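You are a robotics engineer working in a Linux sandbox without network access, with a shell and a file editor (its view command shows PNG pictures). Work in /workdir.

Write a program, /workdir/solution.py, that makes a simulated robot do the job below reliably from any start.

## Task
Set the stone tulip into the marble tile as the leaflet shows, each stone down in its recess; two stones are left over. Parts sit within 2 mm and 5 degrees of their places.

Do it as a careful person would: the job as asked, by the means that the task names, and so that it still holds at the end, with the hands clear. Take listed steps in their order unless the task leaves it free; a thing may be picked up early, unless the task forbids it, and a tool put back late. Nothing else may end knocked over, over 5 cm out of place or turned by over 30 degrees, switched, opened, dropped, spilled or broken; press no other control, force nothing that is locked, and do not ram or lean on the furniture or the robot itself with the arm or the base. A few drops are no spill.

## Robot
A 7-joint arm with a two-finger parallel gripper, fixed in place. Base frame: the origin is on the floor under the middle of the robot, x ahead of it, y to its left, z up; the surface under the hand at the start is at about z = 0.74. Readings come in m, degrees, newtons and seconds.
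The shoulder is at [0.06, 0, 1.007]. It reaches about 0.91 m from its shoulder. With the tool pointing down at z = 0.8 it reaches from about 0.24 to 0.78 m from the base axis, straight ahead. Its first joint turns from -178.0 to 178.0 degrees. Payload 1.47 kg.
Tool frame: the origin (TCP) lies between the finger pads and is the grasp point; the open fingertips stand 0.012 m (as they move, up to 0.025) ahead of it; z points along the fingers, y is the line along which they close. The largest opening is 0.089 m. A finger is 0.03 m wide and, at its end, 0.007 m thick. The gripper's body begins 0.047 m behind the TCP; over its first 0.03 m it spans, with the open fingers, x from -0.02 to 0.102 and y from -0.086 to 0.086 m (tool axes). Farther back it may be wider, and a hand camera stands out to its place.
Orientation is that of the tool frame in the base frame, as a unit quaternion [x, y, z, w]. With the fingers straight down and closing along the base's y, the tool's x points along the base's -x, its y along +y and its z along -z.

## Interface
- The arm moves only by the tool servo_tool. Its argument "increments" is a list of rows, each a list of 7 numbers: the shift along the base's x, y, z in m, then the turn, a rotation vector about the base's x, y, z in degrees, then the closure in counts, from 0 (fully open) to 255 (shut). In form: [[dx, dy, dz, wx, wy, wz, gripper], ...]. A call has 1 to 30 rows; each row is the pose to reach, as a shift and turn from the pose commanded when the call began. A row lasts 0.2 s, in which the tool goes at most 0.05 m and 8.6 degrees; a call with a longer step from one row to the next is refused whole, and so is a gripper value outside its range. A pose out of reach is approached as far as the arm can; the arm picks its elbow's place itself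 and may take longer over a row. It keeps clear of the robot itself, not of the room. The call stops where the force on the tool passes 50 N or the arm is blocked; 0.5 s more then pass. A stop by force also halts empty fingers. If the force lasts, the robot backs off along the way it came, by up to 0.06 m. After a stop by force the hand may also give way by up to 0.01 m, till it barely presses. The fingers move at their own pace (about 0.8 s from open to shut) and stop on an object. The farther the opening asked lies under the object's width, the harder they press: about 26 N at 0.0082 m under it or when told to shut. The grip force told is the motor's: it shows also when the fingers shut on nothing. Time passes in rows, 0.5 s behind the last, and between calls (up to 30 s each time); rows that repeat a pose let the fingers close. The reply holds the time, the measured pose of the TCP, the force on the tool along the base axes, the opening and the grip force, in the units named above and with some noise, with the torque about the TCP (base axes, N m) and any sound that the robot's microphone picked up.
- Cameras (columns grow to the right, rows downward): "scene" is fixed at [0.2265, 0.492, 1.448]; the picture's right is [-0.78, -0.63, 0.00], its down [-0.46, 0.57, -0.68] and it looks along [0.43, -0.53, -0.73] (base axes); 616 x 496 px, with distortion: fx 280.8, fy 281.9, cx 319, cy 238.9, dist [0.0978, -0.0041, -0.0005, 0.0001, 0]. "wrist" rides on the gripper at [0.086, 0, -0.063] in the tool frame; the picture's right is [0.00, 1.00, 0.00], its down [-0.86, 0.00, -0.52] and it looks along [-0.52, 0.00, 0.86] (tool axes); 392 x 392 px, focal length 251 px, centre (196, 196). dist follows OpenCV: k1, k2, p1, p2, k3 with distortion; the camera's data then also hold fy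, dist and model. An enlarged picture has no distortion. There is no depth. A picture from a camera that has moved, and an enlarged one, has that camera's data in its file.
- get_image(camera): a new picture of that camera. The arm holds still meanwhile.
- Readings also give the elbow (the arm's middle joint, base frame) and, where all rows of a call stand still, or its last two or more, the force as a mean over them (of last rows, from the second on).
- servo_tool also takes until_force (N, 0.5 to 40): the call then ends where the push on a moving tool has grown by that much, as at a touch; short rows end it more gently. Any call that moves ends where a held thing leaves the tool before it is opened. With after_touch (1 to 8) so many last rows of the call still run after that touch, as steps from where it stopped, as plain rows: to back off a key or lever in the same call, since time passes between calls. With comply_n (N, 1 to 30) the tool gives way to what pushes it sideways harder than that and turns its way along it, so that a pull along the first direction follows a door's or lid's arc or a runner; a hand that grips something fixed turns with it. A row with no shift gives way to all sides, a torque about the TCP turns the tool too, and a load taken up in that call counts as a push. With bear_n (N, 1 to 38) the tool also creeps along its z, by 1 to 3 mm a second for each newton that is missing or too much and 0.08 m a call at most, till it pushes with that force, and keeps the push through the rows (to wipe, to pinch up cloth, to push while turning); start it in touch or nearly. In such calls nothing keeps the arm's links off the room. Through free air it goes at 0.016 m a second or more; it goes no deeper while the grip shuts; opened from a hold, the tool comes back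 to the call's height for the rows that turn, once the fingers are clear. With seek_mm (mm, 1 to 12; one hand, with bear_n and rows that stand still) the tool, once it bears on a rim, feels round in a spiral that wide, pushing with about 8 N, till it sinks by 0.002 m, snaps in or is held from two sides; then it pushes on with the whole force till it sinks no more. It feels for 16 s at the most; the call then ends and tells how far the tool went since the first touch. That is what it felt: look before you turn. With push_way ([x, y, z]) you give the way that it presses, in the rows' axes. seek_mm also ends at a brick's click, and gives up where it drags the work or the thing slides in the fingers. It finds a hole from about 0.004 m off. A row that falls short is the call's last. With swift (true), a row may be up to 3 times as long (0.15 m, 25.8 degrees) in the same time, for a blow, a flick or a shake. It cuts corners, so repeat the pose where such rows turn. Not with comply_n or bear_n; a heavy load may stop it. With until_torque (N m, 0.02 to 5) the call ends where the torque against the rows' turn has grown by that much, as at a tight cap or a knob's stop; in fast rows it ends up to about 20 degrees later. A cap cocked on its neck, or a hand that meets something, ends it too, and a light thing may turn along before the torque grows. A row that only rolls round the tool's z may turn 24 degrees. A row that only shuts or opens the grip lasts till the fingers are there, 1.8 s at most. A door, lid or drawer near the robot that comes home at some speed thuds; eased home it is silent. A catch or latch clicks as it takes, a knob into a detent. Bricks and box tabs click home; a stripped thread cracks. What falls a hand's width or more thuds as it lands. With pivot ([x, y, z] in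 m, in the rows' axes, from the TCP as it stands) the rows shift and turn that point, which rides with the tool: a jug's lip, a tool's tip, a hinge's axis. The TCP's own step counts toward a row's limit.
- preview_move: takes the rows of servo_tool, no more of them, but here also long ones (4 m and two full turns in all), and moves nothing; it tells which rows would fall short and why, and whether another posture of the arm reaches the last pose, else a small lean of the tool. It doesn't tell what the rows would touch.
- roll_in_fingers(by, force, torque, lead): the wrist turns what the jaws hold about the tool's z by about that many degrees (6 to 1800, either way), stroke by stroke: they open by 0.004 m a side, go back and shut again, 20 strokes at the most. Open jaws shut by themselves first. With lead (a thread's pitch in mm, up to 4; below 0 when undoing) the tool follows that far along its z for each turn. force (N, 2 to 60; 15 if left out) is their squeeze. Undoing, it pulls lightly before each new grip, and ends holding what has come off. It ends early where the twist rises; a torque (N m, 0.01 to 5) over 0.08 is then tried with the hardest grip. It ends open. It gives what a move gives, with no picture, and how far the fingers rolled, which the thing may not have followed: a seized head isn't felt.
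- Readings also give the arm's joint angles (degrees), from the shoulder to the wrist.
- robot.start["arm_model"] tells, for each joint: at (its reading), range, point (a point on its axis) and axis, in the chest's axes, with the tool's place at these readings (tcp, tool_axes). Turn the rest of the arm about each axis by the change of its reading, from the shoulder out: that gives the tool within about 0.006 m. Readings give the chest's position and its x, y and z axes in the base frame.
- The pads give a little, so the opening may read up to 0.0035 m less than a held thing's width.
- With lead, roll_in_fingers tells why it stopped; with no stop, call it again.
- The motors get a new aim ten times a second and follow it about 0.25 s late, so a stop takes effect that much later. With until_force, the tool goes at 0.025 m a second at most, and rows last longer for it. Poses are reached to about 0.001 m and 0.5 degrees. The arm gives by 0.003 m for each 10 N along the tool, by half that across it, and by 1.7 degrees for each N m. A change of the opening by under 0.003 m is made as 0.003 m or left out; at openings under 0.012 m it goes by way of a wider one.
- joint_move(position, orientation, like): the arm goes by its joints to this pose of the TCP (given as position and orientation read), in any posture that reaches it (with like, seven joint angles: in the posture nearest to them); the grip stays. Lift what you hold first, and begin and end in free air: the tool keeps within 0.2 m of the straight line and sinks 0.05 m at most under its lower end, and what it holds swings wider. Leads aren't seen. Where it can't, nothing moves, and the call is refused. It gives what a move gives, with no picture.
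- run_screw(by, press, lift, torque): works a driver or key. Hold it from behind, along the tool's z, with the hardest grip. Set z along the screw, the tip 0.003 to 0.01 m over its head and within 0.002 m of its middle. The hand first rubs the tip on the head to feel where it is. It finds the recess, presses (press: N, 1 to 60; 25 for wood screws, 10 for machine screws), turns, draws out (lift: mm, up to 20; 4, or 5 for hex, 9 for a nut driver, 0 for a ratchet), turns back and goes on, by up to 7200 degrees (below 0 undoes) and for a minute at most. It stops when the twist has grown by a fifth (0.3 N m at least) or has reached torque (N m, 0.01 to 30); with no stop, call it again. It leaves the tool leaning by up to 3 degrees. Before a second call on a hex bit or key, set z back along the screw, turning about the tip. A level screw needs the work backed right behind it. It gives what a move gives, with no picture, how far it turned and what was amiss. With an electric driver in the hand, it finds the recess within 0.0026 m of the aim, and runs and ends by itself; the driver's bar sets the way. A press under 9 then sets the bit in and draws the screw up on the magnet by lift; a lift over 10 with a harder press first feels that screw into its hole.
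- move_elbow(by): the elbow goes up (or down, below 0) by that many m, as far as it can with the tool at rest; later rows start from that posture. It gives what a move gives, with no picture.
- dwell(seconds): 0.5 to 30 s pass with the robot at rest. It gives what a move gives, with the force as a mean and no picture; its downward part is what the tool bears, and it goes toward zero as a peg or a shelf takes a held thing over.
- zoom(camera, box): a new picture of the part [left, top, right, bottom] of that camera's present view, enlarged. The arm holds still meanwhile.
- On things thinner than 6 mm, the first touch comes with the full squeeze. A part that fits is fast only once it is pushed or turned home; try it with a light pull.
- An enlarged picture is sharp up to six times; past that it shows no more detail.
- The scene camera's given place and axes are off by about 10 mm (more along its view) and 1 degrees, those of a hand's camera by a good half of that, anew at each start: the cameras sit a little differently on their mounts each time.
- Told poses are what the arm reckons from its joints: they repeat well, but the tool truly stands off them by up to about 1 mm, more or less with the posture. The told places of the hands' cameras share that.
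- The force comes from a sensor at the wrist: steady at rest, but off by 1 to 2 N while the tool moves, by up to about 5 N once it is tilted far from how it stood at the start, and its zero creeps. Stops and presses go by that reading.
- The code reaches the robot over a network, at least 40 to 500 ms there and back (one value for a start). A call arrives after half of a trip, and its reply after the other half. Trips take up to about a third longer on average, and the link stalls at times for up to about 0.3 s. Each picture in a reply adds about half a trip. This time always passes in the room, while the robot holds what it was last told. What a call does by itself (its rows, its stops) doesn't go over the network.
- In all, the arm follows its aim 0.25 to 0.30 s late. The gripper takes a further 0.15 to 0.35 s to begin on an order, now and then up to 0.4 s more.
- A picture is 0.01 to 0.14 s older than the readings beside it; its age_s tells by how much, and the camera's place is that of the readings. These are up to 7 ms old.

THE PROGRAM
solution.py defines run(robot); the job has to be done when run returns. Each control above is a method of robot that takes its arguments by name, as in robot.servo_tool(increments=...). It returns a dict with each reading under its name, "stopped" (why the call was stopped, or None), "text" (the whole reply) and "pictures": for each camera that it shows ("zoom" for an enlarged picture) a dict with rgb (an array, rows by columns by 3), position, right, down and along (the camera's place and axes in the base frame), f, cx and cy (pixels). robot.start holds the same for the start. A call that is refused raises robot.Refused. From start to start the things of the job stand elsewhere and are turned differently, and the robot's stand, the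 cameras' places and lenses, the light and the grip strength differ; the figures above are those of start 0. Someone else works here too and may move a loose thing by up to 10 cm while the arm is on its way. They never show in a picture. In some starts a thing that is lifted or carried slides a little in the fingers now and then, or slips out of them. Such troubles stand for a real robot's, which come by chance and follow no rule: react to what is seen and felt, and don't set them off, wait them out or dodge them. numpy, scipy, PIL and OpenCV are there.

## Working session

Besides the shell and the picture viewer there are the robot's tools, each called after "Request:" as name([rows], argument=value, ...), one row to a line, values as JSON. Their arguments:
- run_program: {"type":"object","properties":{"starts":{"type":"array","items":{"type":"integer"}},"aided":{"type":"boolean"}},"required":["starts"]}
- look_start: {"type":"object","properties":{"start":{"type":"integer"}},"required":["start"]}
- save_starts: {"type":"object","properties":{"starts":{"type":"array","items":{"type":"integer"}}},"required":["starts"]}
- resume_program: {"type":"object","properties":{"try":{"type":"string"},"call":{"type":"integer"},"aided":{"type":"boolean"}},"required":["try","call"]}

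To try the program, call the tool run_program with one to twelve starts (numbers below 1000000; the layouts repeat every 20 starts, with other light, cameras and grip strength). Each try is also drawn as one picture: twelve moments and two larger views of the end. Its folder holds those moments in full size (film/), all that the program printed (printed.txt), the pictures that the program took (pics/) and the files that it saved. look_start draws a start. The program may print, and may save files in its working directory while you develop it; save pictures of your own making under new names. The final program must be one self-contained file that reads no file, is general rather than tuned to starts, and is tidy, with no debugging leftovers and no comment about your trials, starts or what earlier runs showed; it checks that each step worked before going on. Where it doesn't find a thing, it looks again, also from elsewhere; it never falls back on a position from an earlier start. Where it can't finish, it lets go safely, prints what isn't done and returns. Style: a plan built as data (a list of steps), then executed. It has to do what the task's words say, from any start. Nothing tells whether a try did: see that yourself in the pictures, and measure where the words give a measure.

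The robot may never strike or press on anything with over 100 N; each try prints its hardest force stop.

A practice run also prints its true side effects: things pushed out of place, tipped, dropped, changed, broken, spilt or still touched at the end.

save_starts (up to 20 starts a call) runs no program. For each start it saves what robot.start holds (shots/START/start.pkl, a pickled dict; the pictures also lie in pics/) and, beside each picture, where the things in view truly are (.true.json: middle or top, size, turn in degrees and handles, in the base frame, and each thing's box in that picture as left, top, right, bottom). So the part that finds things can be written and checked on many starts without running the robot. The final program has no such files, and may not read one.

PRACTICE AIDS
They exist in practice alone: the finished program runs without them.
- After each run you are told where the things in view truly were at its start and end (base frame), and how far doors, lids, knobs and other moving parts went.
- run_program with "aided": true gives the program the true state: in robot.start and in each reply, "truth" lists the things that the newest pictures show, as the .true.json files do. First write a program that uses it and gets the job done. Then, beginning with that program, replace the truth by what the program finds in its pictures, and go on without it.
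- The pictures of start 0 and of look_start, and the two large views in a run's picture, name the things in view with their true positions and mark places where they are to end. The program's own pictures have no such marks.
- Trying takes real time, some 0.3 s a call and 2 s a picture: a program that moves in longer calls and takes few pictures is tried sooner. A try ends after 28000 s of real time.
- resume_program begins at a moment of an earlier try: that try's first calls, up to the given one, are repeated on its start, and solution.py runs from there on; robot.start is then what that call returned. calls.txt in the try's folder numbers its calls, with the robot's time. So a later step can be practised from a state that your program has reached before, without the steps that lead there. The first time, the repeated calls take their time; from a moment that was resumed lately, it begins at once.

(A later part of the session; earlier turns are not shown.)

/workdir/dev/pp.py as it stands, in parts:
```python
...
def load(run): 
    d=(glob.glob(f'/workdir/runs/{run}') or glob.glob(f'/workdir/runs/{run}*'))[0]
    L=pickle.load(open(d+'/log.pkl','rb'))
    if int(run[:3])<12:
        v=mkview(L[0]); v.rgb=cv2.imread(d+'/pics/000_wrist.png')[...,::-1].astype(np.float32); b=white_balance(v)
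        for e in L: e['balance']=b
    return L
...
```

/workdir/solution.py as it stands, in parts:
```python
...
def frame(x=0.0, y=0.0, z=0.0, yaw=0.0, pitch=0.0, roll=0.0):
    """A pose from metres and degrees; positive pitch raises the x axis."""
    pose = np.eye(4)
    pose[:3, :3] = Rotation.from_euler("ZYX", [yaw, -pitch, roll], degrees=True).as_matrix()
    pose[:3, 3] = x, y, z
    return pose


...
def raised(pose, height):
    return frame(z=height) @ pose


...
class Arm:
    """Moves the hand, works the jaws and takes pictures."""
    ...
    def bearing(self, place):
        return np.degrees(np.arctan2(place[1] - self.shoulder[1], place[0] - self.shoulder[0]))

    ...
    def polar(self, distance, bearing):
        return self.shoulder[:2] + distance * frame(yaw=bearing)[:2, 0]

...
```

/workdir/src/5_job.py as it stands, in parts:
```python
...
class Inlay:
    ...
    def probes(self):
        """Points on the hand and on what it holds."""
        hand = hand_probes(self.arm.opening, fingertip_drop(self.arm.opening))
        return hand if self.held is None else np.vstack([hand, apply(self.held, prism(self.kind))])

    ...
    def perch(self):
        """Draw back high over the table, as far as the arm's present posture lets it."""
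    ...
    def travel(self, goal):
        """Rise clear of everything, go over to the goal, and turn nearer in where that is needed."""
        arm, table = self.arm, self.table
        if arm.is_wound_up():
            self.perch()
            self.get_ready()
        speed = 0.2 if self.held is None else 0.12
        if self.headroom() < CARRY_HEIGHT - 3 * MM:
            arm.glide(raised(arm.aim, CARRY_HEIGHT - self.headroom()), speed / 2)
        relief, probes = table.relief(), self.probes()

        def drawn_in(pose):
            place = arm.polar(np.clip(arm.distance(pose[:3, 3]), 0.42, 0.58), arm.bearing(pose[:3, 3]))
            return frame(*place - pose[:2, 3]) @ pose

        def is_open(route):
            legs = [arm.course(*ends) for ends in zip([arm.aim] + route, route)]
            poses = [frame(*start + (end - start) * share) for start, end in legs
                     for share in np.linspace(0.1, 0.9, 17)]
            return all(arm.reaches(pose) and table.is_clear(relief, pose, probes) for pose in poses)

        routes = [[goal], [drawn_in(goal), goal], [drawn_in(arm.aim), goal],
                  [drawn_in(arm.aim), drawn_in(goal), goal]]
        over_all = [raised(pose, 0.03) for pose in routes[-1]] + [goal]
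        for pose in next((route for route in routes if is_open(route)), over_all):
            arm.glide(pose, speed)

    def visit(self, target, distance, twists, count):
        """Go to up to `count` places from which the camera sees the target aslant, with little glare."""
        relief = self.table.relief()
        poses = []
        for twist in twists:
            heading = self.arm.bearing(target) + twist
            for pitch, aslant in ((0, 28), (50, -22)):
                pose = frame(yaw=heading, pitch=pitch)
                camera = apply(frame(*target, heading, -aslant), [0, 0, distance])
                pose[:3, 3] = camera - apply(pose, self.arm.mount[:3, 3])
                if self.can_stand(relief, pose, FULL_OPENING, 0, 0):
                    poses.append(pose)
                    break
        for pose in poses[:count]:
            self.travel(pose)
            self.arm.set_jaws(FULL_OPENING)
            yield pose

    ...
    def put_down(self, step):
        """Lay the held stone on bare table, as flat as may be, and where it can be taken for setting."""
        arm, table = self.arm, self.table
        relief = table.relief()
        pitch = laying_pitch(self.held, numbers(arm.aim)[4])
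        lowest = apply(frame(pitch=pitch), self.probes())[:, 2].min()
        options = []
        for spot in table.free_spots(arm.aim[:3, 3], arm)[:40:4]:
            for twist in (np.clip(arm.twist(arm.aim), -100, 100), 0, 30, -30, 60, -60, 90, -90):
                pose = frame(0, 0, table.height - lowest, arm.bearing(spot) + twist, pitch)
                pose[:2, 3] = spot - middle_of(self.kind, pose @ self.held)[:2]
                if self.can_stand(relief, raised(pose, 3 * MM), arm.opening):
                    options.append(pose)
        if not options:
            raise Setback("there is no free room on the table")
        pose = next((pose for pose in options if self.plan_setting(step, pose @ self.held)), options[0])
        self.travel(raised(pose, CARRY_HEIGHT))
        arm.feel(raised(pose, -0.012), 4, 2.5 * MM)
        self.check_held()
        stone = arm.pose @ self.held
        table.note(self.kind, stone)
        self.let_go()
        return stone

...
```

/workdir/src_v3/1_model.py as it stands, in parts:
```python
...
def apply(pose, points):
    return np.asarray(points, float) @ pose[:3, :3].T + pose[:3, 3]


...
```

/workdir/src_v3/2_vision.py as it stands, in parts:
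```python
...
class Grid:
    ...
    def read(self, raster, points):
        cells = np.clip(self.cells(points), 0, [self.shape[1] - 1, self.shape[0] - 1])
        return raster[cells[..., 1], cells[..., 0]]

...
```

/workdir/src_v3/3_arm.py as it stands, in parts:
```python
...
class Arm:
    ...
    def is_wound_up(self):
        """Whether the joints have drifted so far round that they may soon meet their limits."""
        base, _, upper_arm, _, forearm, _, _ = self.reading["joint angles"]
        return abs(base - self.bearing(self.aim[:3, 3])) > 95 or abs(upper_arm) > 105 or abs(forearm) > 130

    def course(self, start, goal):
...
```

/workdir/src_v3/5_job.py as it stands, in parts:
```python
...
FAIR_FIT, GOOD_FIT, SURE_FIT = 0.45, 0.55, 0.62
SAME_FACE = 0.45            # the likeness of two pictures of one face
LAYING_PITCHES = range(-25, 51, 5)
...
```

View /workdir/runs/025_start109/film.png

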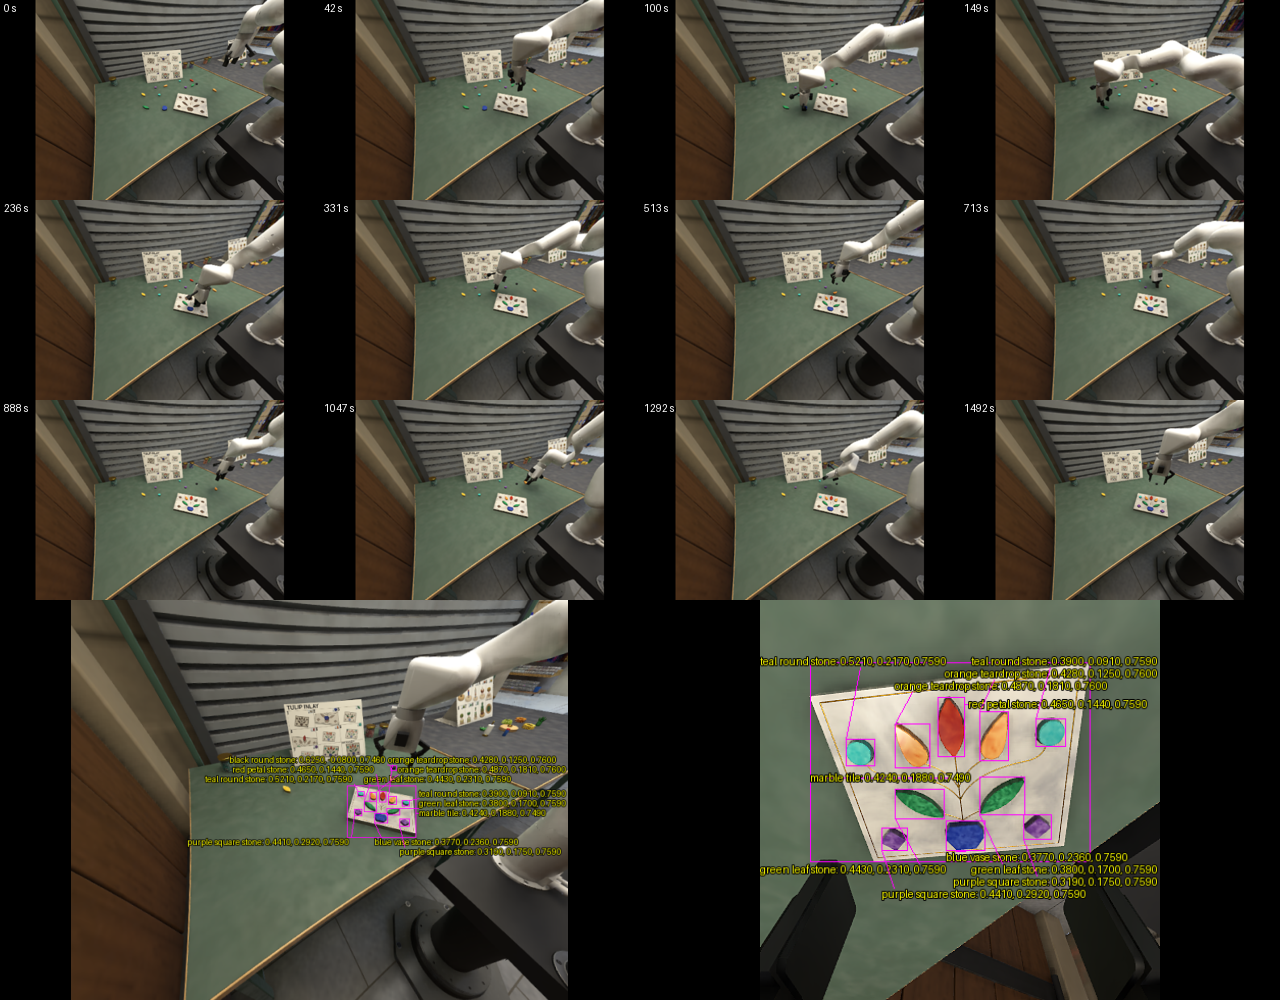

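```bash
cd /workdir && for s in 102 103 109; do echo "== $s"; grep -B7 -A5 "fell short" runs/025_start$s/printed.txt | cut -c1-175; done
```

```text
== 102
[ 369.9]   stop stopped in row 20: the force on the tool changed by as much as was ask err [ 0.2  0.1 10.1] F [0.1, -0.2, 0.7] w 0.0105 
[ 374.1]  pic51 shows_down d [-0.22 -0.31 -0.   -0.54  0.   -0.  ] sup 0.91 
[ 374.1] STEP middle petal
[ 383.8]  pic52 lying red petal [720.16 -37.14 739.38  44.42   0.04  -0.05] sup 0.90
[ 383.8]  FETCH r 0.661
[ 393.5]   stop SHORT err [-40.8 -11.6   9. ] F [-0.1, -0.6, -0.3] w 0.0819 [4.4, 74.5, 3.3, 25.4, 153.3, -71.8, -106.2]
[ 394.9]   stop SHORT err [-41.4 -11.6   8.8] F [0.0, -0.5, -0.4] w 0.0819 [4.5, 75.1, 3.6, 24.5, 152.8, -72.4, -105.4]
Setback: the arm fell short of its goal.
[ 398.5]  PERCH [4.5, 75.1, 3.6, 24.5, 152.9, -72.4, -105.4]
[ 408.4]   unwind [-13.0, -34.1, 0.0, 153.5, -0.2, 12.6, 0.6] None
[ 410.4]   unwind [11.4, -34.0, 0.7, 153.4, 0.5, 12.7, -0.2] None
[ 412.4]   unwind [35.5, -34.0, 1.8, 153.4, 1.7, 12.8, -1.0] None
[ 414.2]   unwind [61.4, -34.1, 0.8, 153.5, 0.6, 12.6, -0.1] None
== 103
[ 185.9]  GRIP w 20 pitch 25 twist 20 z 2.2
[ 191.9]  pic35 take d [-0.61 -0.48  0.44 -0.01  0.    0.07] sup 0.83 
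[ 200.7]  took w 0.0201 of 0.0200 grip [ -0.    -0.82  30.9  -90.04  24.95   0.  ] pitch 25 r 0.673 q [4.6, 74.7, -37.3, 37.0, -124.8, -56.5, 134.9]
[ 210.4]   stop stopped in row 18: the force on the tool changed by as much as was ask err [ 0.1  0.1 12.5] F [0.1, -0.2, 0.5] w 0.0201 
[ 212.6]  PUT DOWN [ 641.   -155.1   771.9     4.94   25.09   -0.04]
[ 215.9]   stop SHORT err [ -1.4  -0.5 -17. ] F [0.3, -0.3, -0.1] w 0.0276 [-8.7, 74.2, -48.1, 25.4, -129.5, -80.9, 147.4]
[ 216.9]   stop SHORT err [ -1.4  -0.7 -17.1] F [0.2, -0.2, 0.0] w 0.0276 [-8.7, 74.2, -48.1, 25.5, -129.5, -80.9, 147.3]
Setback: the arm fell short of its goal.
[ 220.4]  PERCH [-8.7, 74.2, -48.1, 25.5, -129.5, -80.9, 147.4]
[ 232.1]   unwind [-13.2, -34.2, 0.2, 153.4, 0.1, 12.9, -0.2] None
[ 234.0]   unwind [11.7, -34.0, 0.3, 153.6, -0.3, 12.1, 0.3] None
[ 235.9]   unwind [36.4, -34.1, 0.7, 153.4, 0.9, 12.8, -0.4] None
[ 237.9]   unwind [61.3, -34.0, 1.0, 153.4, 1.0, 12.6, -0.6] None
== 109
[ 676.9]  PERCH [-3.5, 19.6, 7.6, 140.8, -138.7, 40.0, 161.8]
[ 682.2]   stop SHORT err [-0.3 -3.1 -1.1] F [-0.7, -0.4, -1.5] w 0.0441 [8.2, -5.5, -13.4, 124.9, -169.8, -5.7, 167.8]
[ 683.6]   stop SHORT err [0.2 6.8 1.9] F [-1.2, 4.3, 0.0] w 0.0441 [7.4, -5.7, -12.6, 124.9, -164.5, -6.0, 161.9]
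[ 685.0]   stop SHORT err [ 1.2 -3.6 -1. ] F [0.2, 2.1, -0.8] w 0.0441 [12.6, -5.6, -19.9, 125.4, -158.8, -5.4, 155.1]
[ 690.1]   unwind [7.5, 62.5, -35.8, 31.5, -148.4, -91.1, 169.7] None
[ 691.5]   stop SHORT err [ 26.5  30.6 102.5] F [-0.2, 0.9, -0.2] w 0.0441 [4.9, 68.1, -37.1, 24.6, -146.2, -95.4, 174.2]
[ 692.7]   stop SHORT err [23.8 29.3 96.5] F [-0.2, 0.7, 0.2] w 0.0441 [5.1, 67.9, -36.8, 26.5, -146.2, -95.0, 174.7]
Setback: the arm fell short of its goal.
[ 694.1]  PERCH [5.1, 67.9, -36.8, 26.5, -146.2, -95.0, 174.7]
[ 696.9]   stop SHORT err [ 13.5  -0.2 -72.6] F [-0.4, 0.9, 0.3] w 0.0441 [7.1, 63.0, -37.1, 32.5, -147.7, -94.2, 172.9]
[ 698.3]   stop stopped in row 3: the held thing left the tool; the commanded pose is  err [  8.8  -0.2 -56.4] F [-0.4, 0.8, 0.1] w 0.0333 [5.0, 60.4, -26.7, 32.0, -157.1, -94
[ 698.3]   SOUND ['heard: thud']
[ 704.6]   unwind [1.8, 16.9, -2.1, 101.5, 0.9, 61.6, -0.8] None
--
[1196.5]  pic164 insert/measure_held d [-0.05 -0.01 -0.09 -0.97  0.04  0.02] sup 0.79 held [  0.4    0.07 -31.08 -24.13  -0.03   0.01]
[1205.0]   stop stopped in row 28: the force on the tool changed by as much as was ask err [0.5 0.4 7.4] F [-0.3, 0.6, 1.1] w 0.0234 
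[1211.3]  pic165 shows_down d [ 0.07  0.28 -0.02  0.24 -0.01  0.  ] sup 0.73 
[1211.3] STEP right round
[1218.8]  pic166 lying teal round [754.47  45.14 740.74   0.94   0.02  -0.02] sup 0.91
[1227.4]   stop SHORT err [-40.6  10.3   7.2] F [-0.5, 1.5, 0.8] w 0.0536 [6.1, 75.8, -46.0, 27.6, -115.4, -70.4, 123.0]
[1228.6]   stop SHORT err [-41.6  10.    5.7] F [-0.5, 1.6, 0.8] w 0.0536 [4.7, 77.4, -45.6, 23.7, -115.9, -71.3, 124.3]
Setback: the arm fell short of its goal.
[1232.9]  PERCH [5.1, 77.0, -46.0, 24.9, -115.3, -71.0, 123.5]
[1246.9]   unwind [-12.9, -34.2, -0.1, 153.5, 0.3, 12.5, -0.3] None
[1248.7]   unwind [11.6, -34.1, 0.5, 153.5, -0.1, 12.4, 0.2] None
[1250.8]   unwind [36.6, -34.1, 0.5, 153.5, 1.2, 12.4, -1.0] None
[1252.8]   unwind [61.3, -34.1, 0.8, 153.1, 0.5, 13.1, -0.4] None
```

```bash
cd /workdir && sed -n '/STEP middle petal/,/STEP left teardrop/p' runs/025_start105/printed.txt | grep -v "unwind\|shows_down" | cut -c1-230; grep -B6 "jaws closed" runs/025_start101/printed.txt | cut -c1-175; grep -A14 "jaws closed" runs/025_start101/printed.txt | grep chart | cut -c1-230
```

```text
[ 200.6] STEP middle petal
[ 207.4]  pic32 lying red petal [892.75  25.48 741.29  18.77   0.04  -0.02] sup 0.90
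[ 207.4]  FETCH r 0.833
[ 207.4]  GRIP w 51 pitch 55 twist 34 z 2.3
[ 213.4]  pic33 take d [ 0.2  -0.46  0.51 -0.08  0.01  0.01] sup 0.91 
Setback: the jaws closed to 0 mm, not on the red petal stone.
[ 225.7]  PERCH [-31.5, 89.6, 61.3, 56.5, -30.1, 16.5, -49.5]
[ 255.8] chart tea(0.741,0.045;0.0) pur(0.436,0.167;0.2) pur(0.626,0.416;0.3) tea(0.365,0.542;0.5) yel(0.717,0.575;0.6) red(0.919,0.044;0.6) ora(0.445,0.013;0.6) yel(0.655,0.463;0.8) ora(0.656,0.461;0.8) blu(0.976,-0.221;1.1) ora(
[ 264.0]  pic42 recover/inspect/fit_tile d [-0.44  1.68  0.   -0.69  0.   -0.  ] sup 0.89 
[ 272.4]  pic44 recover/inspect/fit_tile d [-0.23 -0.56  0.01 -0.01  0.    0.  ] sup 0.91 
[ 272.4]  inspected 3 ['middle petal', 'left teardrop', 'right teardrop']
[ 272.4] chart tea(0.741,0.045;0.0) pur(0.437,0.168;0.1) pur(0.626,0.416;0.3) tea(0.365,0.542;0.5) yel(0.717,0.575;0.6) red(0.919,0.044;0.6) ora(0.445,0.013;0.6) yel(0.655,0.463;0.8) ora(0.656,0.461;0.8) blu(0.976,-0.221;1.1) ora(
[ 272.4] STEP middle petal
[ 279.5]  pic46 lying red petal [921.99  43.86 741.44 122.8   -0.01  -0.11] sup 0.90
[ 279.5]  FETCH r 0.863
Setback: the red petal stone can't be reached.
[ 282.4]  PERCH [-30.8, 64.2, 39.7, 80.5, -26.7, 2.6, -20.6]
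[ 306.6] chart pur(0.436,0.167;0.1) tea(0.365,0.542;0.1) ora(0.443,0.012;0.2) tea(0.738,0.043;0.3) yel(0.444,0.014;0.4) red(0.919,0.044;0.6) pur(0.626,0.415;0.6) ora(0.655,0.464;0.6) yel(0.716,0.577;0.7) blu(0.973,-0.217;1.2) ora(
[ 314.0]  pic55 recover/inspect/fit_tile d [ 1.14 -0.03 -0.   -0.7  -0.   -0.  ] sup 0.89 
[ 322.5]  pic57 recover/inspect/fit_tile d [ 0.06 -0.41  0.01  0.   -0.    0.  ] sup 0.90 
[ 322.5]  inspected 3 ['middle petal', 'left teardrop', 'right teardrop']
[ 322.5] chart pur(0.436,0.167;0.1) tea(0.365,0.542;0.1) ora(0.443,0.012;0.2) tea(0.738,0.043;0.3) pur(0.626,0.416;0.4) yel(0.444,0.014;0.4) red(0.919,0.044;0.6) ora(0.655,0.464;0.6) yel(0.716,0.577;0.7) blu(0.973,-0.217;1.2) ora(
[ 322.5] STEP middle petal
[ 329.6]  pic59 lying red petal [921.84  43.6  741.47 122.82  -0.01  -0.11] sup 0.90
[ 329.6]  FETCH r 0.863
Setback: the red petal stone can't be reached.
[ 332.6]  PERCH [-34.4, 67.8, 46.0, 77.9, -24.1, 7.9, -31.5]
[ 359.1] chart tea(0.741,0.045;0.1) tea(0.366,0.542;0.1) pur(0.437,0.168;0.2) ora(0.443,0.013;0.5) yel(0.716,0.578;0.5) pur(0.626,0.416;0.5) red(0.920,0.045;0.6) ora(0.655,0.464;0.7) yel(0.444,0.014;1.2) ora(0.625,0.020;1.6) bla(0
[ 367.2]  pic68 recover/inspect/fit_tile d [ 0.89 -0.48 -0.   -0.71 -0.   -0.  ] sup 0.90 
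[ 375.8]  pic70 recover/inspect/fit_tile d [-0.01 -0.31 -0.    0.02  0.    0.  ] sup 0.91 
[ 375.8]  inspected 3 ['middle petal', 'left teardrop', 'right teardrop']
[ 375.8] chart tea(0.741,0.045;0.1) tea(0.366,0.542;0.1) pur(0.437,0.167;0.1) pur(0.627,0.416;0.4) ora(0.443,0.013;0.5) yel(0.716,0.578;0.5) red(0.920,0.045;0.6) ora(0.655,0.464;0.7) yel(0.444,0.014;1.2) ora(0.625,0.020;1.6) bla(0
[ 375.8] STEP middle petal
[ 383.5]  pic72 lying red petal [922.02  43.72 741.41 122.62  -0.01  -0.09] sup 0.90
[ 383.5]  FETCH r 0.863
Setback: the red petal stone can't be reached.
[ 386.4]  PERCH [-30.8, 78.8, 53.5, 50.0, -7.6, 39.1, -68.5]
[ 411.1] chart tea(0.741,0.045;0.0) pur(0.437,0.166;0.1) tea(0.366,0.543;0.2) yel(0.715,0.578;0.3) ora(0.445,0.012;0.4) red(0.918,0.044;0.6) pur(0.625,0.415;0.7) ora(0.655,0.464;0.8) yel(0.444,0.011;1.1) yel(0.655,0.462;1.2) ora(0
[ 418.9]  pic81 recover/inspect/fit_tile d [-0.42 -0.2  -0.   -0.71  0.   -0.  ] sup 0.90 
[ 427.4]  pic83 recover/inspect/fit_tile d [ 0.09 -0.65  0.   -0.    0.    0.  ] sup 0.91 
[ 427.4]  inspected 3 ['middle petal', 'left teardrop', 'right teardrop']
[ 427.4] chart tea(0.741,0.045;0.0) pur(0.437,0.166;0.1) tea(0.366,0.543;0.2) yel(0.715,0.578;0.3) ora(0.445,0.012;0.4) pur(0.627,0.416;0.5) red(0.918,0.044;0.6) ora(0.655,0.464;0.8) yel(0.444,0.011;1.1) yel(0.655,0.462;1.2) ora(0
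[ 427.4] STEP middle petal
[ 434.3]  pic85 lying red petal [922.03  43.8  741.46 122.84  -0.01  -0.12] sup 0.90
[ 434.3]  FETCH r 0.863
[ 434.3]  GRIP w 24 pitch 55 twist 27 z 2.4
[ 439.1]  pic86 take d [-0.05 -0.19  0.37 -0.18 -0.   -0.02] sup 0.93 
[ 447.2]  took w 0.0239 of 0.0240 grip [  0.58  11.77  28.57 -92.85  54.88   0.01] pitch 55 r 0.863 q [-20.6, 91.6, 57.1, 42.4, -25.6, 16.5, -45.8]
[ 457.8]   stop stopped in row 18: the force on the tool changed by as much as was ask err [ 0.4  0.1 12.7] F [-0.1, 0.0, 1.2] w 0.0239 
[ 459.9]  PUT DOWN [646.1  -66.9  770.    21.63  55.05  -0.09]
[ 467.1]  pic87 lying red petal [657.6  -62.76 741.35 114.44  -0.01   0.12] sup 0.89
[ 471.1]  pic88 take d [ 0.12 -0.17 -0.13 -0.08 -0.    0.02] sup 0.89 
[ 479.6]  took w 0.0239 of 0.0240 grip [  0.     0.    30.75 -90.    -0.     0.  ] pitch 0 r 0.601 q [-30.7, 43.9, 30.4, 93.6, -27.1, 50.2, -14.2]
[ 479.6]  pic89 measure_held d [-0.18  0.05 -0.12  0.04 -0.01 -0.07] sup 0.83 held [ -0.32   0.11 -31.1   89.81  -0.06  -0.16]
[ 487.8]  pic90 insert/fit_tile d [ 0.34  0.65 -0.04 -0.   -0.   -0.  ] sup 0.77 
[ 487.8]  pic91 insert/measure_held d [ 0.    0.06 -0.09 -0.08 -0.   -0.06] sup 0.88 held [ -0.38   0.12 -31.19  89.72  -0.07  -0.22]
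[ 495.9]   stop stopped in row 28: the force on the tool changed by as much as was ask err [0.  0.3 8.3] F [-0.2, 0.5, 0.3] w 0.0239 
[ 501.5] STEP left teardrop
[ 244.9]  pic37 shows_down d [ 0.27 -0.38  0.   -0.14 -0.   -0.  ] sup 0.93 
[ 244.9] STEP left teardrop
[ 251.4]  pic38 lying orange teardrop [767.06 447.67 741.03 120.52  -0.    -0.03] sup 0.91
[ 251.4]  FETCH r 0.837
[ 251.4]  GRIP w 22 pitch 35 twist -2 z 2.0
[ 256.6]  pic39 take d [-0.42 -0.38  0.06 -0.03  0.    0.03] sup 0.91 
Setback: the jaws closed to 0 mm, not on the orange teardrop stone.
[ 296.4] chart ora(0.475,-0.003;0.1) tea(0.761,0.114;0.1) tea(0.413,0.534;0.2) pur(0.542,0.058;0.3) pur(0.666,0.510;0.3) ora(0.770,0.398;0.4) yel(0.717,0.577;0.6) red(1.010,-0.125;0.8) yel(0.476,-0.004;1.0) bla(0.622,0.018;0.1) le
```

```bash
cd /workdir && cat > dev/fk.py <<'EOF'
import pickle, glob, numpy as np
from scipy.spatial.transform import Rotation as R
M = pickle.load(open(sorted(glob.glob('/workdir/shots/*/start.pkl'))[0], 'rb'))['arm_model']
def fk(q):
    T = np.eye(4)
    for a, p, ax, v in zip(M['at'], M['point'], M['axis'], q):
        S = np.eye(4); S[:3, :3] = R.from_rotvec(np.array(ax) / np.linalg.norm(ax) * np.radians(v - a)).as_matrix(); S[:3, 3] = p - S[:3, :3] @ p
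        T = T @ S
    E = np.eye(4); E[:3, :3] = np.array(M['tool_axes']).T; E[:3, 3] = M['tcp']
    T = T @ E; T[2, 3] += 1.007
    return T
if __name__ == '__main__':
    for q in ([0, 45, 0, 110, -90, 40, 0], [0, 45, 0, 110, 90, 40, 0], [-3.5, 19.6, 7.6, 140.8, -138.7, 40.0, 161.8], [-10.0, 49.4, 51.9, 119.7, -170.8, 23.6, 128.2]):
        T = fk(q); print(q, T[:3, 3].round(3), 'tool z', T[:3, 2].round(2), 'twist', round(np.degrees(np.arctan2(T[1, 2], T[0, 2]) - np.arctan2(T[1, 3], T[0, 3] - .06))))
EOF
python dev/fk.py; grep -n " 676.9 s" runs/025_start109/calls.txt; grep -B6 "676.9.*PERCH" runs/025_start109/printed.txt | cut -c1-200; grep -h -B3 "took" runs/025_start10[49]/printed.txt | grep "GRIP\|pitch [45]" | cut -c1-170
```

```text
[0, 45, 0, 110, -90, 40, 0] [ 0.62  -0.101  0.684] tool z [ 0.32 -0.64 -0.69] twist -53
[0, 45, 0, 110, 90, 40, 0] [0.62  0.101 0.684] tool z [ 0.32  0.64 -0.69] twist 53
[-3.5, 19.6, 7.6, 140.8, -138.7, 40.0, 161.8] [ 0.55  -0.025  0.769] tool z [ 0.74 -0.35 -0.58] twist -23
[-10.0, 49.4, 51.9, 119.7, -170.8, 23.6, 128.2] [0.461 0.426 0.769] tool z [ 0.47  0.67 -0.57] twist 8
315:315 676.9 s servo_tool
[ 658.9]  FACE orange teardrop UPSIDE DOWN [0.01, 0.02, -0.24, -0.28, 0.09, 0.1] true tilt []
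[ 658.9]  TURN_OVER right teardrop
[ 658.9]  FETCH r 0.501
[ 658.9]  GRIP w 44 pitch 55 twist -22 z 2.0
[ 667.7]  pic102 take d [-0.3  -0.4  -0.09 -0.08 -0.46  0.36] sup 0.92 
[ 676.9]  took w 0.0441 of 0.0441 grip [ -10.63   -0.28  -14.74    1.47  -54.99 -179.92] pitch 55 r 0.501 q [-3.5, 19.6, 7.6, 140.8, -138.7, 40.0, 161.8]
[ 676.9]  PERCH [-3.5, 19.6, 7.6, 140.8, -138.7, 40.0, 161.8]
[ 203.2]  GRIP w 24 pitch 20 twist -72 z 2.3
[ 443.0]  GRIP w 44 pitch 55 twist -45 z 1.9
[ 460.4]  took w 0.0439 of 0.0440 grip [  10.64   -0.1   -14.76  179.56  -54.98 -179.99] pitch 55 r 0.687 q [72.2, 57.2, -45.3, 98.3, -59.1, 14.0, 121.7]
[ 494.1]  GRIP w 44 pitch 0 twist 140 z 1.4
[ 157.7]  took w 0.0199 of 0.0200 grip [ -0.    -0.26  31.71 -90.     4.     0.  ] pitch 4 r 0.721 q [45.8, 64.1, 0.8, 50.8, -2.0, 61.3, 13.1]
[ 605.2]  GRIP w 44 pitch 30 twist -6 z 1.0
[ 658.9]  GRIP w 44 pitch 55 twist -22 z 2.0
[ 676.9]  took w 0.0441 of 0.0441 grip [ -10.63   -0.28  -14.74    1.47  -54.99 -179.92] pitch 55 r 0.501 q [-3.5, 19.6, 7.6, 140.8, -138.7, 40.0, 161.8]
[ 782.9]  GRIP w 44 pitch 55 twist 88 z 1.9
[ 805.8]  took w 0.0441 of 0.0441 grip [-10.63   0.31 -14.74  -2.01 -55.01 179.94] pitch 55 r 0.501 q [-85.4, 57.3, 54.2, 111.8, 10.1, 49.2, -117.0]
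[ 842.8]  GRIP w 44 pitch 0 twist -91 z 1.1
[ 969.9]  GRIP w 44 pitch 0 twist -119 z 0.9
[1023.8]  GRIP w 44 pitch 55 twist -122 z 2.1
[1039.7]  took w 0.0441 of 0.0440 grip [  10.65    0.05  -14.75 -179.51  -55.01 -179.93] pitch 55 r 0.507 q [10.0, 57.2, -11.0, 73.9, -26.5, 92.3, 144.4]
[1077.4]  GRIP w 44 pitch 0 twist 82 z 0.7
[1388.6]  GRIP w 22 pitch 25 twist 40 z 1.5
[1439.4]  took w 0.022 of 0.0220 grip [ -0.    -0.25  31.79 -90.     4.     0.  ] pitch 4 r 0.601 q [32.9, 37.8, -2.3, 97.9, -2.6, 42.2, 54.3]
```

```bash
cd /workdir && cat src/[0-8]*.py > solution.py && cat >> solution.py <<'EOF'

def run(robot):
    arm = Arm.__new__(Arm)
    arm.robot = robot; arm.reading = robot.start; arm.aim = arm.pose; arm.closure = 255
    arm.shoulder = np.array([0.06, 0, 1.007])
    start = raised(arm.aim, 0.04)
    def glide(goal):
        for _ in range(2):
            try:
                arm.glide(goal, 0.12); return 'ok'
            except Setback as e:
                why = str(e)[:40]
        return why
    print(arm.reading['joint angles'], 'twist %.0f' % arm.twist(start))
    print(glide(start), arm.reading['joint angles'])
    q = arm.reading['joint angles']
    b = arm.bearing(start[:3, 3])
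    twist = np.clip(arm.twist(start) + 80 * np.sign(q[4]), -100, 100)
    print(glide(frame(*arm.polar(0.56, b), start[2, 3] + 0.03, b + twist, -25)), twist, arm.reading['joint angles'], arm.opening)
EOF
```

```text
(no output)
```

Request:
resume_program(try="015_start50", call=47)

```text
start 50: the program ran to its end; ended at 118 s after 3 calls; force stops 0; side effects: wj inlay vase is still touched; picture: runs/026_start50/film.png
truly, at the start (base frame, m): marble tile middle [0.532, 0.233, 0.749], turned -179.0 degrees; blue vase stone middle [0.467, 0.435, 0.746], turned 56.0 degrees; green leaf stone middle [0.637, 0.08, 0.746], turned 168.0 degrees; green leaf stone middle [0.615, 0.536, 0.746], turned 7.0 degrees; red petal stone middle [0.569, -0.069, 0.746], turned 65.0 degrees; orange teardrop stone middle [0.703, 0.32, 0.747], turned 98.0 degrees; orange teardrop stone middle [0.575, -0.182, 0.747], turned 150.0 degrees; teal round stone middle [0.819, 0.059, 0.746], turned -110.0 degrees; teal round stone middle [0.455, 0.501, 0.746], turned 39.0 degrees; purple square stone middle [0.719, 0.364, 0.746], turned -89.0 degrees; purple square stone middle [0.566, 0.09, 0.746], turned -85.0 degrees
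truly, at the end (base frame, m): marble tile middle [0.532, 0.233, 0.749], turned -179.0 degrees; blue vase stone middle [0.426, 0.417, 0.824], turned -23.0 degrees; green leaf stone middle [0.637, 0.08, 0.746], turned 168.0 degrees; green leaf stone middle [0.615, 0.536, 0.746], turned 7.0 degrees; red petal stone middle [0.569, -0.069, 0.746], turned 65.0 degrees; orange teardrop stone middle [0.703, 0.32, 0.747], turned 98.0 degrees; orange teardrop stone middle [0.575, -0.182, 0.747], turned 150.0 degrees; teal round stone middle [0.819, 0.059, 0.746], turned -110.0 degrees; teal round stone middle [0.455, 0.501, 0.746], turned 39.0 degrees; purple square stone middle [0.566, 0.09, 0.746], turned -85.0 degrees; yellow petal stone middle [0.72, 0.48, 0.746], turned -75.0 degrees
[-10.0, 49.4, 51.9, 119.7, -170.8, 23.6, 128.2] twist 8
ok [-13.9, 44.9, 56.4, 120.9, -164.7, 20.0, 124.5]
ok -71.72385713998426 [0.3, 45.4, 49.9, 93.0, -11.2, 64.8, 73.8] 0.0361
```

Request:
resume_program(try="015_start55", call=273)

```text
start 55: the program ran to its end; ended at 702 s after 3 calls; force stops 0; side effects: wj inlay petal is still touched; picture: runs/027_start55/film.png
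truly, at the start (base frame, m): marble tile middle [0.395, 0.16, 0.749], turned 110.0 degrees; blue vase stone middle [0.554, 0.362, 0.746], turned -72.0 degrees; green leaf stone middle [0.655, 0.109, 0.746], turned -139.0 degrees; green leaf stone middle [0.574, 0.444, 0.746], turned -97.0 degrees; red petal stone middle [0.71, 0.037, 0.746], turned 12.0 degrees; orange teardrop stone middle [0.658, 0.364, 0.747], turned -79.0 degrees; orange teardrop stone middle [0.498, -0.071, 0.747], turned 82.0 degrees; teal round stone middle [0.742, -0.065, 0.746], turned 34.0 degrees; teal round stone middle [0.396, 0.364, 0.746], turned 18.0 degrees; purple square stone middle [0.731, 0.257, 0.746], turned -180.0 degrees; purple square stone middle [0.679, -0.078, 0.746], turned -160.0 degrees; black round stone middle [0.625, -0.13, 0.746], turned -90.0 degrees
truly, at the end (base frame, m): marble tile middle [0.395, 0.16, 0.749], turned 110.0 degrees; blue vase stone middle [0.459, 0.184, 0.759], turned 110.0 degrees; green leaf stone middle [0.427, 0.125, 0.759], turned -18.0 degrees; green leaf stone middle [0.396, 0.208, 0.759], turned -121.0 degrees; red petal stone middle [0.612, 0.049, 0.824], turned -61.0 degrees; orange teardrop stone middle [0.658, 0.364, 0.747], turned -79.0 degrees; orange teardrop stone middle [0.498, -0.071, 0.747], turned 82.0 degrees; teal round stone middle [0.742, -0.065, 0.746], turned 34.0 degrees; teal round stone middle [0.396, 0.364, 0.746], turned 18.0 degrees; purple square stone middle [0.731, 0.257, 0.746], turned -180.0 degrees; purple square stone middle [0.679, -0.078, 0.746], turned -160.0 degrees; black round stone middle [0.625, -0.13, 0.746], turned -90.0 degrees; leaflet middle [0.942, 0.155, 0.873], turned -93.0 degrees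; yellow petal stone middle [0.72, 0.43, 0.746], turned -75.0 degrees
[-42.9, 52.1, 45.1, 106.5, -166.9, 19.2, 128.5] twist 7
ok [-43.8, 46.3, 46.2, 107.6, -162.2, 15.7, 127.3]
ok -73.40688383222243 [-36.0, 39.8, 39.0, 94.0, -0.8, 63.0, 68.6] 0.0519
```

Request:
resume_program(try="025_start109", call=315)

```text
start 109: the program ran to its end; ended at 687 s after 3 calls; force stops 0; side effects: wj inlay drop2 is still touched; picture: runs/028_start109/film.png
truly, at the start (base frame, m): marble tile middle [0.424, 0.188, 0.749], turned -136.0 degrees; blue vase stone middle [0.485, 0.393, 0.746], turned -37.0 degrees; green leaf stone middle [0.623, -0.021, 0.746], turned -158.0 degrees; green leaf stone middle [0.563, 0.517, 0.746], turned -56.0 degrees; red petal stone middle [0.704, -0.081, 0.746], turned 95.0 degrees; orange teardrop stone middle [0.747, 0.234, 0.747], turned 3.0 degrees; orange teardrop stone middle [0.457, -0.141, 0.747], turned 75.0 degrees; teal round stone middle [0.754, 0.044, 0.746], turned -110.0 degrees; teal round stone middle [0.649, 0.355, 0.746], turned 120.0 degrees; purple square stone middle [0.771, 0.335, 0.746], turned -114.0 degrees; purple square stone middle [0.629, 0.066, 0.746], turned -64.0 degrees; black round stone middle [0.625, -0.08, 0.746], turned -90.0 degrees
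truly, at the end (base frame, m): marble tile middle [0.424, 0.188, 0.749], turned -136.0 degrees; blue vase stone middle [0.377, 0.236, 0.759], turned -136.0 degrees; green leaf stone middle [0.38, 0.17, 0.759], turned 171.0 degrees; green leaf stone middle [0.443, 0.231, 0.759], turned -84.0 degrees; red petal stone middle [0.465, 0.144, 0.759], turned 43.0 degrees; orange teardrop stone middle [0.487, 0.181, 0.76], turned -112.0 degrees; orange teardrop stone middle [0.623, -0.009, 0.824], turned -94.0 degrees; teal round stone middle [0.754, 0.044, 0.746], turned -110.0 degrees; teal round stone middle [0.649, 0.355, 0.746], turned 120.0 degrees; purple square stone middle [0.771, 0.335, 0.746], turned -114.0 degrees; purple square stone middle [0.629, 0.066, 0.746], turned -64.0 degrees; black round stone middle [0.625, -0.08, 0.746], turned -90.0 degrees; leaflet middle [0.939, 0.149, 0.873], turned -102.0 degrees; sealed bead pot middle [1.01, -0.23, 0.779], turned -90.0 degrees
[-3.5, 19.6, 7.6, 140.8, -138.7, 40.0, 161.8] twist -23
ok [-4.1, 12.2, 7.2, 142.1, -134.8, 34.8, 156.5]
ok -100.0 [-32.2, 27.7, 24.1, 107.7, 19.1, 47.3, 79.2] 0.0441
```

Request:
resume_program(try="015_start55", call=682)

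```text
start 55: the program ran to its end; ended at 1676 s after 3 calls; force stops 0; side effects: wj inlay square2 is still touched; picture: runs/029_start55/film.png
truly, at the start (base frame, m): marble tile middle [0.395, 0.16, 0.749], turned 110.0 degrees; blue vase stone middle [0.554, 0.362, 0.746], turned -72.0 degrees; green leaf stone middle [0.655, 0.109, 0.746], turned -139.0 degrees; green leaf stone middle [0.574, 0.444, 0.746], turned -97.0 degrees; red petal stone middle [0.71, 0.037, 0.746], turned 12.0 degrees; orange teardrop stone middle [0.658, 0.364, 0.747], turned -79.0 degrees; orange teardrop stone middle [0.498, -0.071, 0.747], turned 82.0 degrees; teal round stone middle [0.742, -0.065, 0.746], turned 34.0 degrees; teal round stone middle [0.396, 0.364, 0.746], turned 18.0 degrees; purple square stone middle [0.731, 0.257, 0.746], turned -180.0 degrees; purple square stone middle [0.679, -0.078, 0.746], turned -160.0 degrees; black round stone middle [0.625, -0.13, 0.746], turned -90.0 degrees
truly, at the end (base frame, m): marble tile middle [0.395, 0.16, 0.749], turned 110.0 degrees; blue vase stone middle [0.459, 0.184, 0.759], turned 110.0 degrees; green leaf stone middle [0.427, 0.125, 0.759], turned -18.0 degrees; green leaf stone middle [0.396, 0.207, 0.759], turned -121.0 degrees; red petal stone middle [0.338, 0.139, 0.759], turned -69.0 degrees; orange teardrop stone middle [0.624, 0.325, 0.747], turned -84.0 degrees; orange teardrop stone middle [0.42, -0.171, 0.746], turned -1.0 degrees; teal round stone middle [0.742, -0.076, 0.746], turned 33.0 degrees; teal round stone middle [0.383, 0.058, 0.762], turned -36.0 degrees; purple square stone middle [0.731, 0.257, 0.746], turned -180.0 degrees; purple square stone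 middle [0.607, -0.021, 0.817], turned -54.0 degrees; black round stone middle [0.625, -0.13, 0.746], turned -90.0 degrees; leaflet middle [0.942, 0.155, 0.873], turned -93.0 degrees
[-77.2, 70.6, 58.7, 113.0, -152.9, -1.7, 69.7] twist 34
ok [-77.7, 63.4, 60.3, 115.0, -147.9, -4.1, 70.7]
ok -46.41529209427938 [-39.7, 49.0, 43.5, 80.0, -13.3, 79.0, 52.1] 0.022
```

Request:
resume_program(try="015_start50", call=808)

```text
start 50: the program ran to its end; ended at 1880 s after 3 calls; force stops 0; side effects: none; picture: runs/030_start50/film.png
truly, at the start (base frame, m): marble tile middle [0.532, 0.233, 0.749], turned -179.0 degrees; blue vase stone middle [0.467, 0.435, 0.746], turned 56.0 degrees; green leaf stone middle [0.637, 0.08, 0.746], turned 168.0 degrees; green leaf stone middle [0.615, 0.536, 0.746], turned 7.0 degrees; red petal stone middle [0.569, -0.069, 0.746], turned 65.0 degrees; orange teardrop stone middle [0.703, 0.32, 0.747], turned 98.0 degrees; orange teardrop stone middle [0.575, -0.182, 0.747], turned 150.0 degrees; teal round stone middle [0.819, 0.059, 0.746], turned -110.0 degrees; teal round stone middle [0.455, 0.501, 0.746], turned 39.0 degrees; purple square stone middle [0.719, 0.364, 0.746], turned -89.0 degrees; purple square stone middle [0.566, 0.09, 0.746], turned -85.0 degrees
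truly, at the end (base frame, m): marble tile middle [0.532, 0.233, 0.749], turned -179.0 degrees; blue vase stone middle [0.491, 0.563, 0.746], turned -119.0 degrees; green leaf stone middle [0.636, -0.041, 0.746], turned -21.0 degrees; green leaf stone middle [0.462, 0.426, 0.747], turned -3.0 degrees; red petal stone middle [0.44, -0.077, 0.746], turned -122.0 degrees; orange teardrop stone middle [0.495, 0.411, 0.75], turned 14.0 degrees; orange teardrop stone middle [0.492, 0.184, 0.759], turned 158.0 degrees; teal round stone middle [0.442, 0.185, 0.759], turned -1.0 degrees; purple square stone middle [0.503, 0.387, 0.746], turned 58.0 degrees; purple square stone middle [0.566, 0.09, 0.746], turned -85.0 degrees; yellow petal stone middle [0.72, 0.48, 0.746], turned -75.0 degrees; leaflet middle [0.921, 0.336, 0.873], turned -76.0 degrees
[-26.2, 63.8, 61.2, 113.9, -160.5, 11.8, 95.3] twist 19
ok [-28.2, 58.5, 63.9, 115.7, -152.2, 9.8, 91.2]
ok -61.35176333207846 [-5.4, 49.7, 55.9, 86.6, -17.6, 74.3, 69.2] 0.0
```

```bash
cd /workdir && cp src_v3/5_job.py src/5_job.py && sed -i 's/^SAME_FACE = 0.45 /SAME_FACE = 0.36 /' src/5_job.py && python - <<'EOF'
p='src/5_job.py'; s=open(p).read()
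s=s.replace('''        arm, table = self.arm, self.table
        if arm.is_wound_up():
            self.perch()''','''        arm, table = self.arm, self.table
        if self.held is None and arm.is_wound_up():
            self.perch()''')
s=s.replace('''            for twist in (np.clip(arm.twist(arm.aim), -100, 100), 0, 30, -30, 60, -60, 90, -90):
''','''            for twist in twists:
''')
s=s.replace('''        lowest = apply(frame(pitch=pitch), self.probes())[:, 2].min()
        options = []
''','''        lowest = apply(frame(pitch=pitch), self.probes())[:, 2].min()
        twists = sorted(range(-100, 101, 25), key=lambda twist: abs(twist - arm.easy_twist()))
        options = []
''')
open(p,'w').write(s)
p='src/3_arm.py'; s=open(p).read()
s=s.replace('''        """Whether the joints have drifted so far round that they may soon meet their limits."""
        base, _, upper_arm, _, forearm, _, _ = self.reading["joint angles"]
        return abs(base - self.bearing(self.aim[:3, 3])) > 95 or abs(upper_arm) > 105 or abs(forearm) > 130
''','''        """Whether the joints may soon meet their limits, or the wrist flip over."""
        base, _, upper_arm, _, forearm, wrist, _ = self.reading["joint angles"]
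        return (abs(base - self.bearing(self.aim[:3, 3])) > 95 or abs(upper_arm) > 105
                or abs(forearm) > 100 or wrist < 10)

    def easy_twist(self):
        """The present twist; with the forearm rolled over, one to the side by which it rolls back."""
        forearm = self.reading["joint angles"][4]
        return self.twist(self.aim) + (80 * np.sign(forearm) if abs(forearm) > 100 else 0)
''')
open(p,'w').write(s)
EOF
cat dev/t_chart2.py; sed -n 1,16p runs/025_start105/printed.txt | cut -c1-200
```

```text
exec(open('/workdir/dev/t_exam.py').read().split("if __name__=='__main__':\n  sup")[0])
import os
from multiprocessing import Pool
LF={}
def one(run):
    L=load(run); out=[]; n=0
    while n<len(L):
        if L[n]['who']!='survey': n+=1; continue
        m=n
        while m<len(L) and L[m]['who'] in('survey','locate_tile','inspect','close_up'): m+=1
        ref=next((e for e in L[m:] if e['who']=='examine'),None)
        if ref is not None and run!='009_start15':
            T=table_of(ref); vs=[mkview(e) for e in L[n:m] if e['who'] in('survey','locate_tile','inspect') and e['f']<270]
            for v in vs: v.mount=ref['mount']
            T.chart(vs)
            need={}; YEL=np.array(next(t['centre'][:2] for t in json.load(open('/workdir/dev/yel.json'))[str(int(run.split('start')[1])%20)]))
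            for s in T.empty: need[s.kind]=need.get(s.kind,0)+1
            msg=[]
            for k in KINDS[:6]:
                P=[p for p in T.patches if p.kind is k and p.middle[0]<.95 and norm(p.middle-YEL)>.02]
                if len(P)<need.get(k,0) or need.get(k,0) and len(P)>need[k]+(k is TEARDROP) or any(T.on_tile([*p.middle,.76]) for p in P if not need.get(k,0)): msg.append(f"{k.name} need {need.get(k,0)}: "+' '.join(f"({p.middle[0]:.3f},{p.middle[1]:.3f};{p.doubt:.1f})" for p in P))
            pts=T.grid.points(0)[...,:2]; lf=pts[(T.leaflet>0)&(T.leaflet<.01)]
            if len(lf)==0: msg.append('NO LEAFLET')
            else:
                c=lf.mean(0); ln=np.ptp(lf[:,1]); ref0=LF.setdefault(run,c)
                if not .39<ln<.48 or norm(c-ref0)>.025 or c[0]<.76: msg.append(f'leaflet {c.round(3)} len {ln:.2f} first {ref0.round(3)}')
            class A: polar=staticmethod(lambda d,b: np.array([.06,0])+d*frame(yaw=b)[:2,0])
            fs=len(T.free_spots(np.zeros(3),A))
            if fs<80: msg.append(f'free {fs}')
            out.append((run,n,msg))
        n=m
    return out
runs=sorted(os.path.basename(r) for r in sum([glob.glob('/workdir/runs/'+p) for p in sys.argv[1].split(',')],[]))
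with Pool(8) as p: R=sum(p.map(one,runs),[])
print(len(R))
for r in R:
    if r[2]: print(*r)
[   3.3]   unwind [-17.9, -34.1, -0.1, 153.7, 0.2, 12.1, -0.3] None
[   5.0]   unwind [6.8, -34.1, 0.2, 153.4, -0.2, 12.9, 0.5] None
[   7.4]   unwind [30.7, -34.0, 1.5, 153.3, 2.1, 12.9, -1.3] None
[   9.0]   unwind [56.4, -34.1, 0.6, 153.4, 0.9, 12.8, -0.6] None
[  11.7]   unwind [48.1, 0.5, -3.0, 112.9, 0.0, 42.6, -0.2] None
[  14.1]   unwind [34.0, 0.6, -13.9, 112.8, 0.1, 42.6, 0.1] None
[  16.7]   unwind [19.7, 0.6, -24.7, 112.8, 0.5, 42.7, -0.3] None
[  18.8]   unwind [5.5, 0.7, -35.8, 112.7, 1.1, 42.8, -0.9] None
[  20.5]   unwind [-0.1, 16.9, 0.3, 101.7, -0.3, 61.3, 0.3] None
[  20.5] chart tea(0.745,0.051;0.0) gre(0.626,0.105;0.1) gre(0.538,0.492;0.1) pur(0.443,0.170;0.1) blu(0.462,0.407;0.2) tea(0.368,0.547;0.2) yel(0.719,0.588;0.4) ora(0.452,0.019;0.6) ora(0.659,0.471;0
[  61.7] calib 6 [ 0.21  2.86 -1.23  0.3  -0.24 -0.37] [588.67 260.01 758.19  -0.7   -0.     0.  ] misfit 0.42 None
[  79.1]   stop stopped in row 12: the force on the tool changed by as much as was ask err [ 0.4  0.2 10.8] F [-0.3, -0.1, 0.1] w 0.0096 
[  79.1] calib 6 [ 0.22  3.17 -1.97  0.3  -0.24 -0.37] [588.65 259.98 759.    -0.7   -0.     0.  ] misfit 0.43 0.759050909090909
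[  79.1] chart tea(0.741,0.045;0.1) gre(0.621,0.099;0.1) gre(0.535,0.486;0.1) pur(0.437,0.167;0.1) blu(0.458,0.404;0.2) tea(0.366,0.543;0.2) yel(0.715,0.579;0.4) ora(0.443,0.011;0.7) pur(0.625,0.415;0
[  79.1] STEP vase
[  86.1]  pic14 lying blue vase [458.8  404.02 740.93  17.57   0.02  -0.  ] sup 0.88
```

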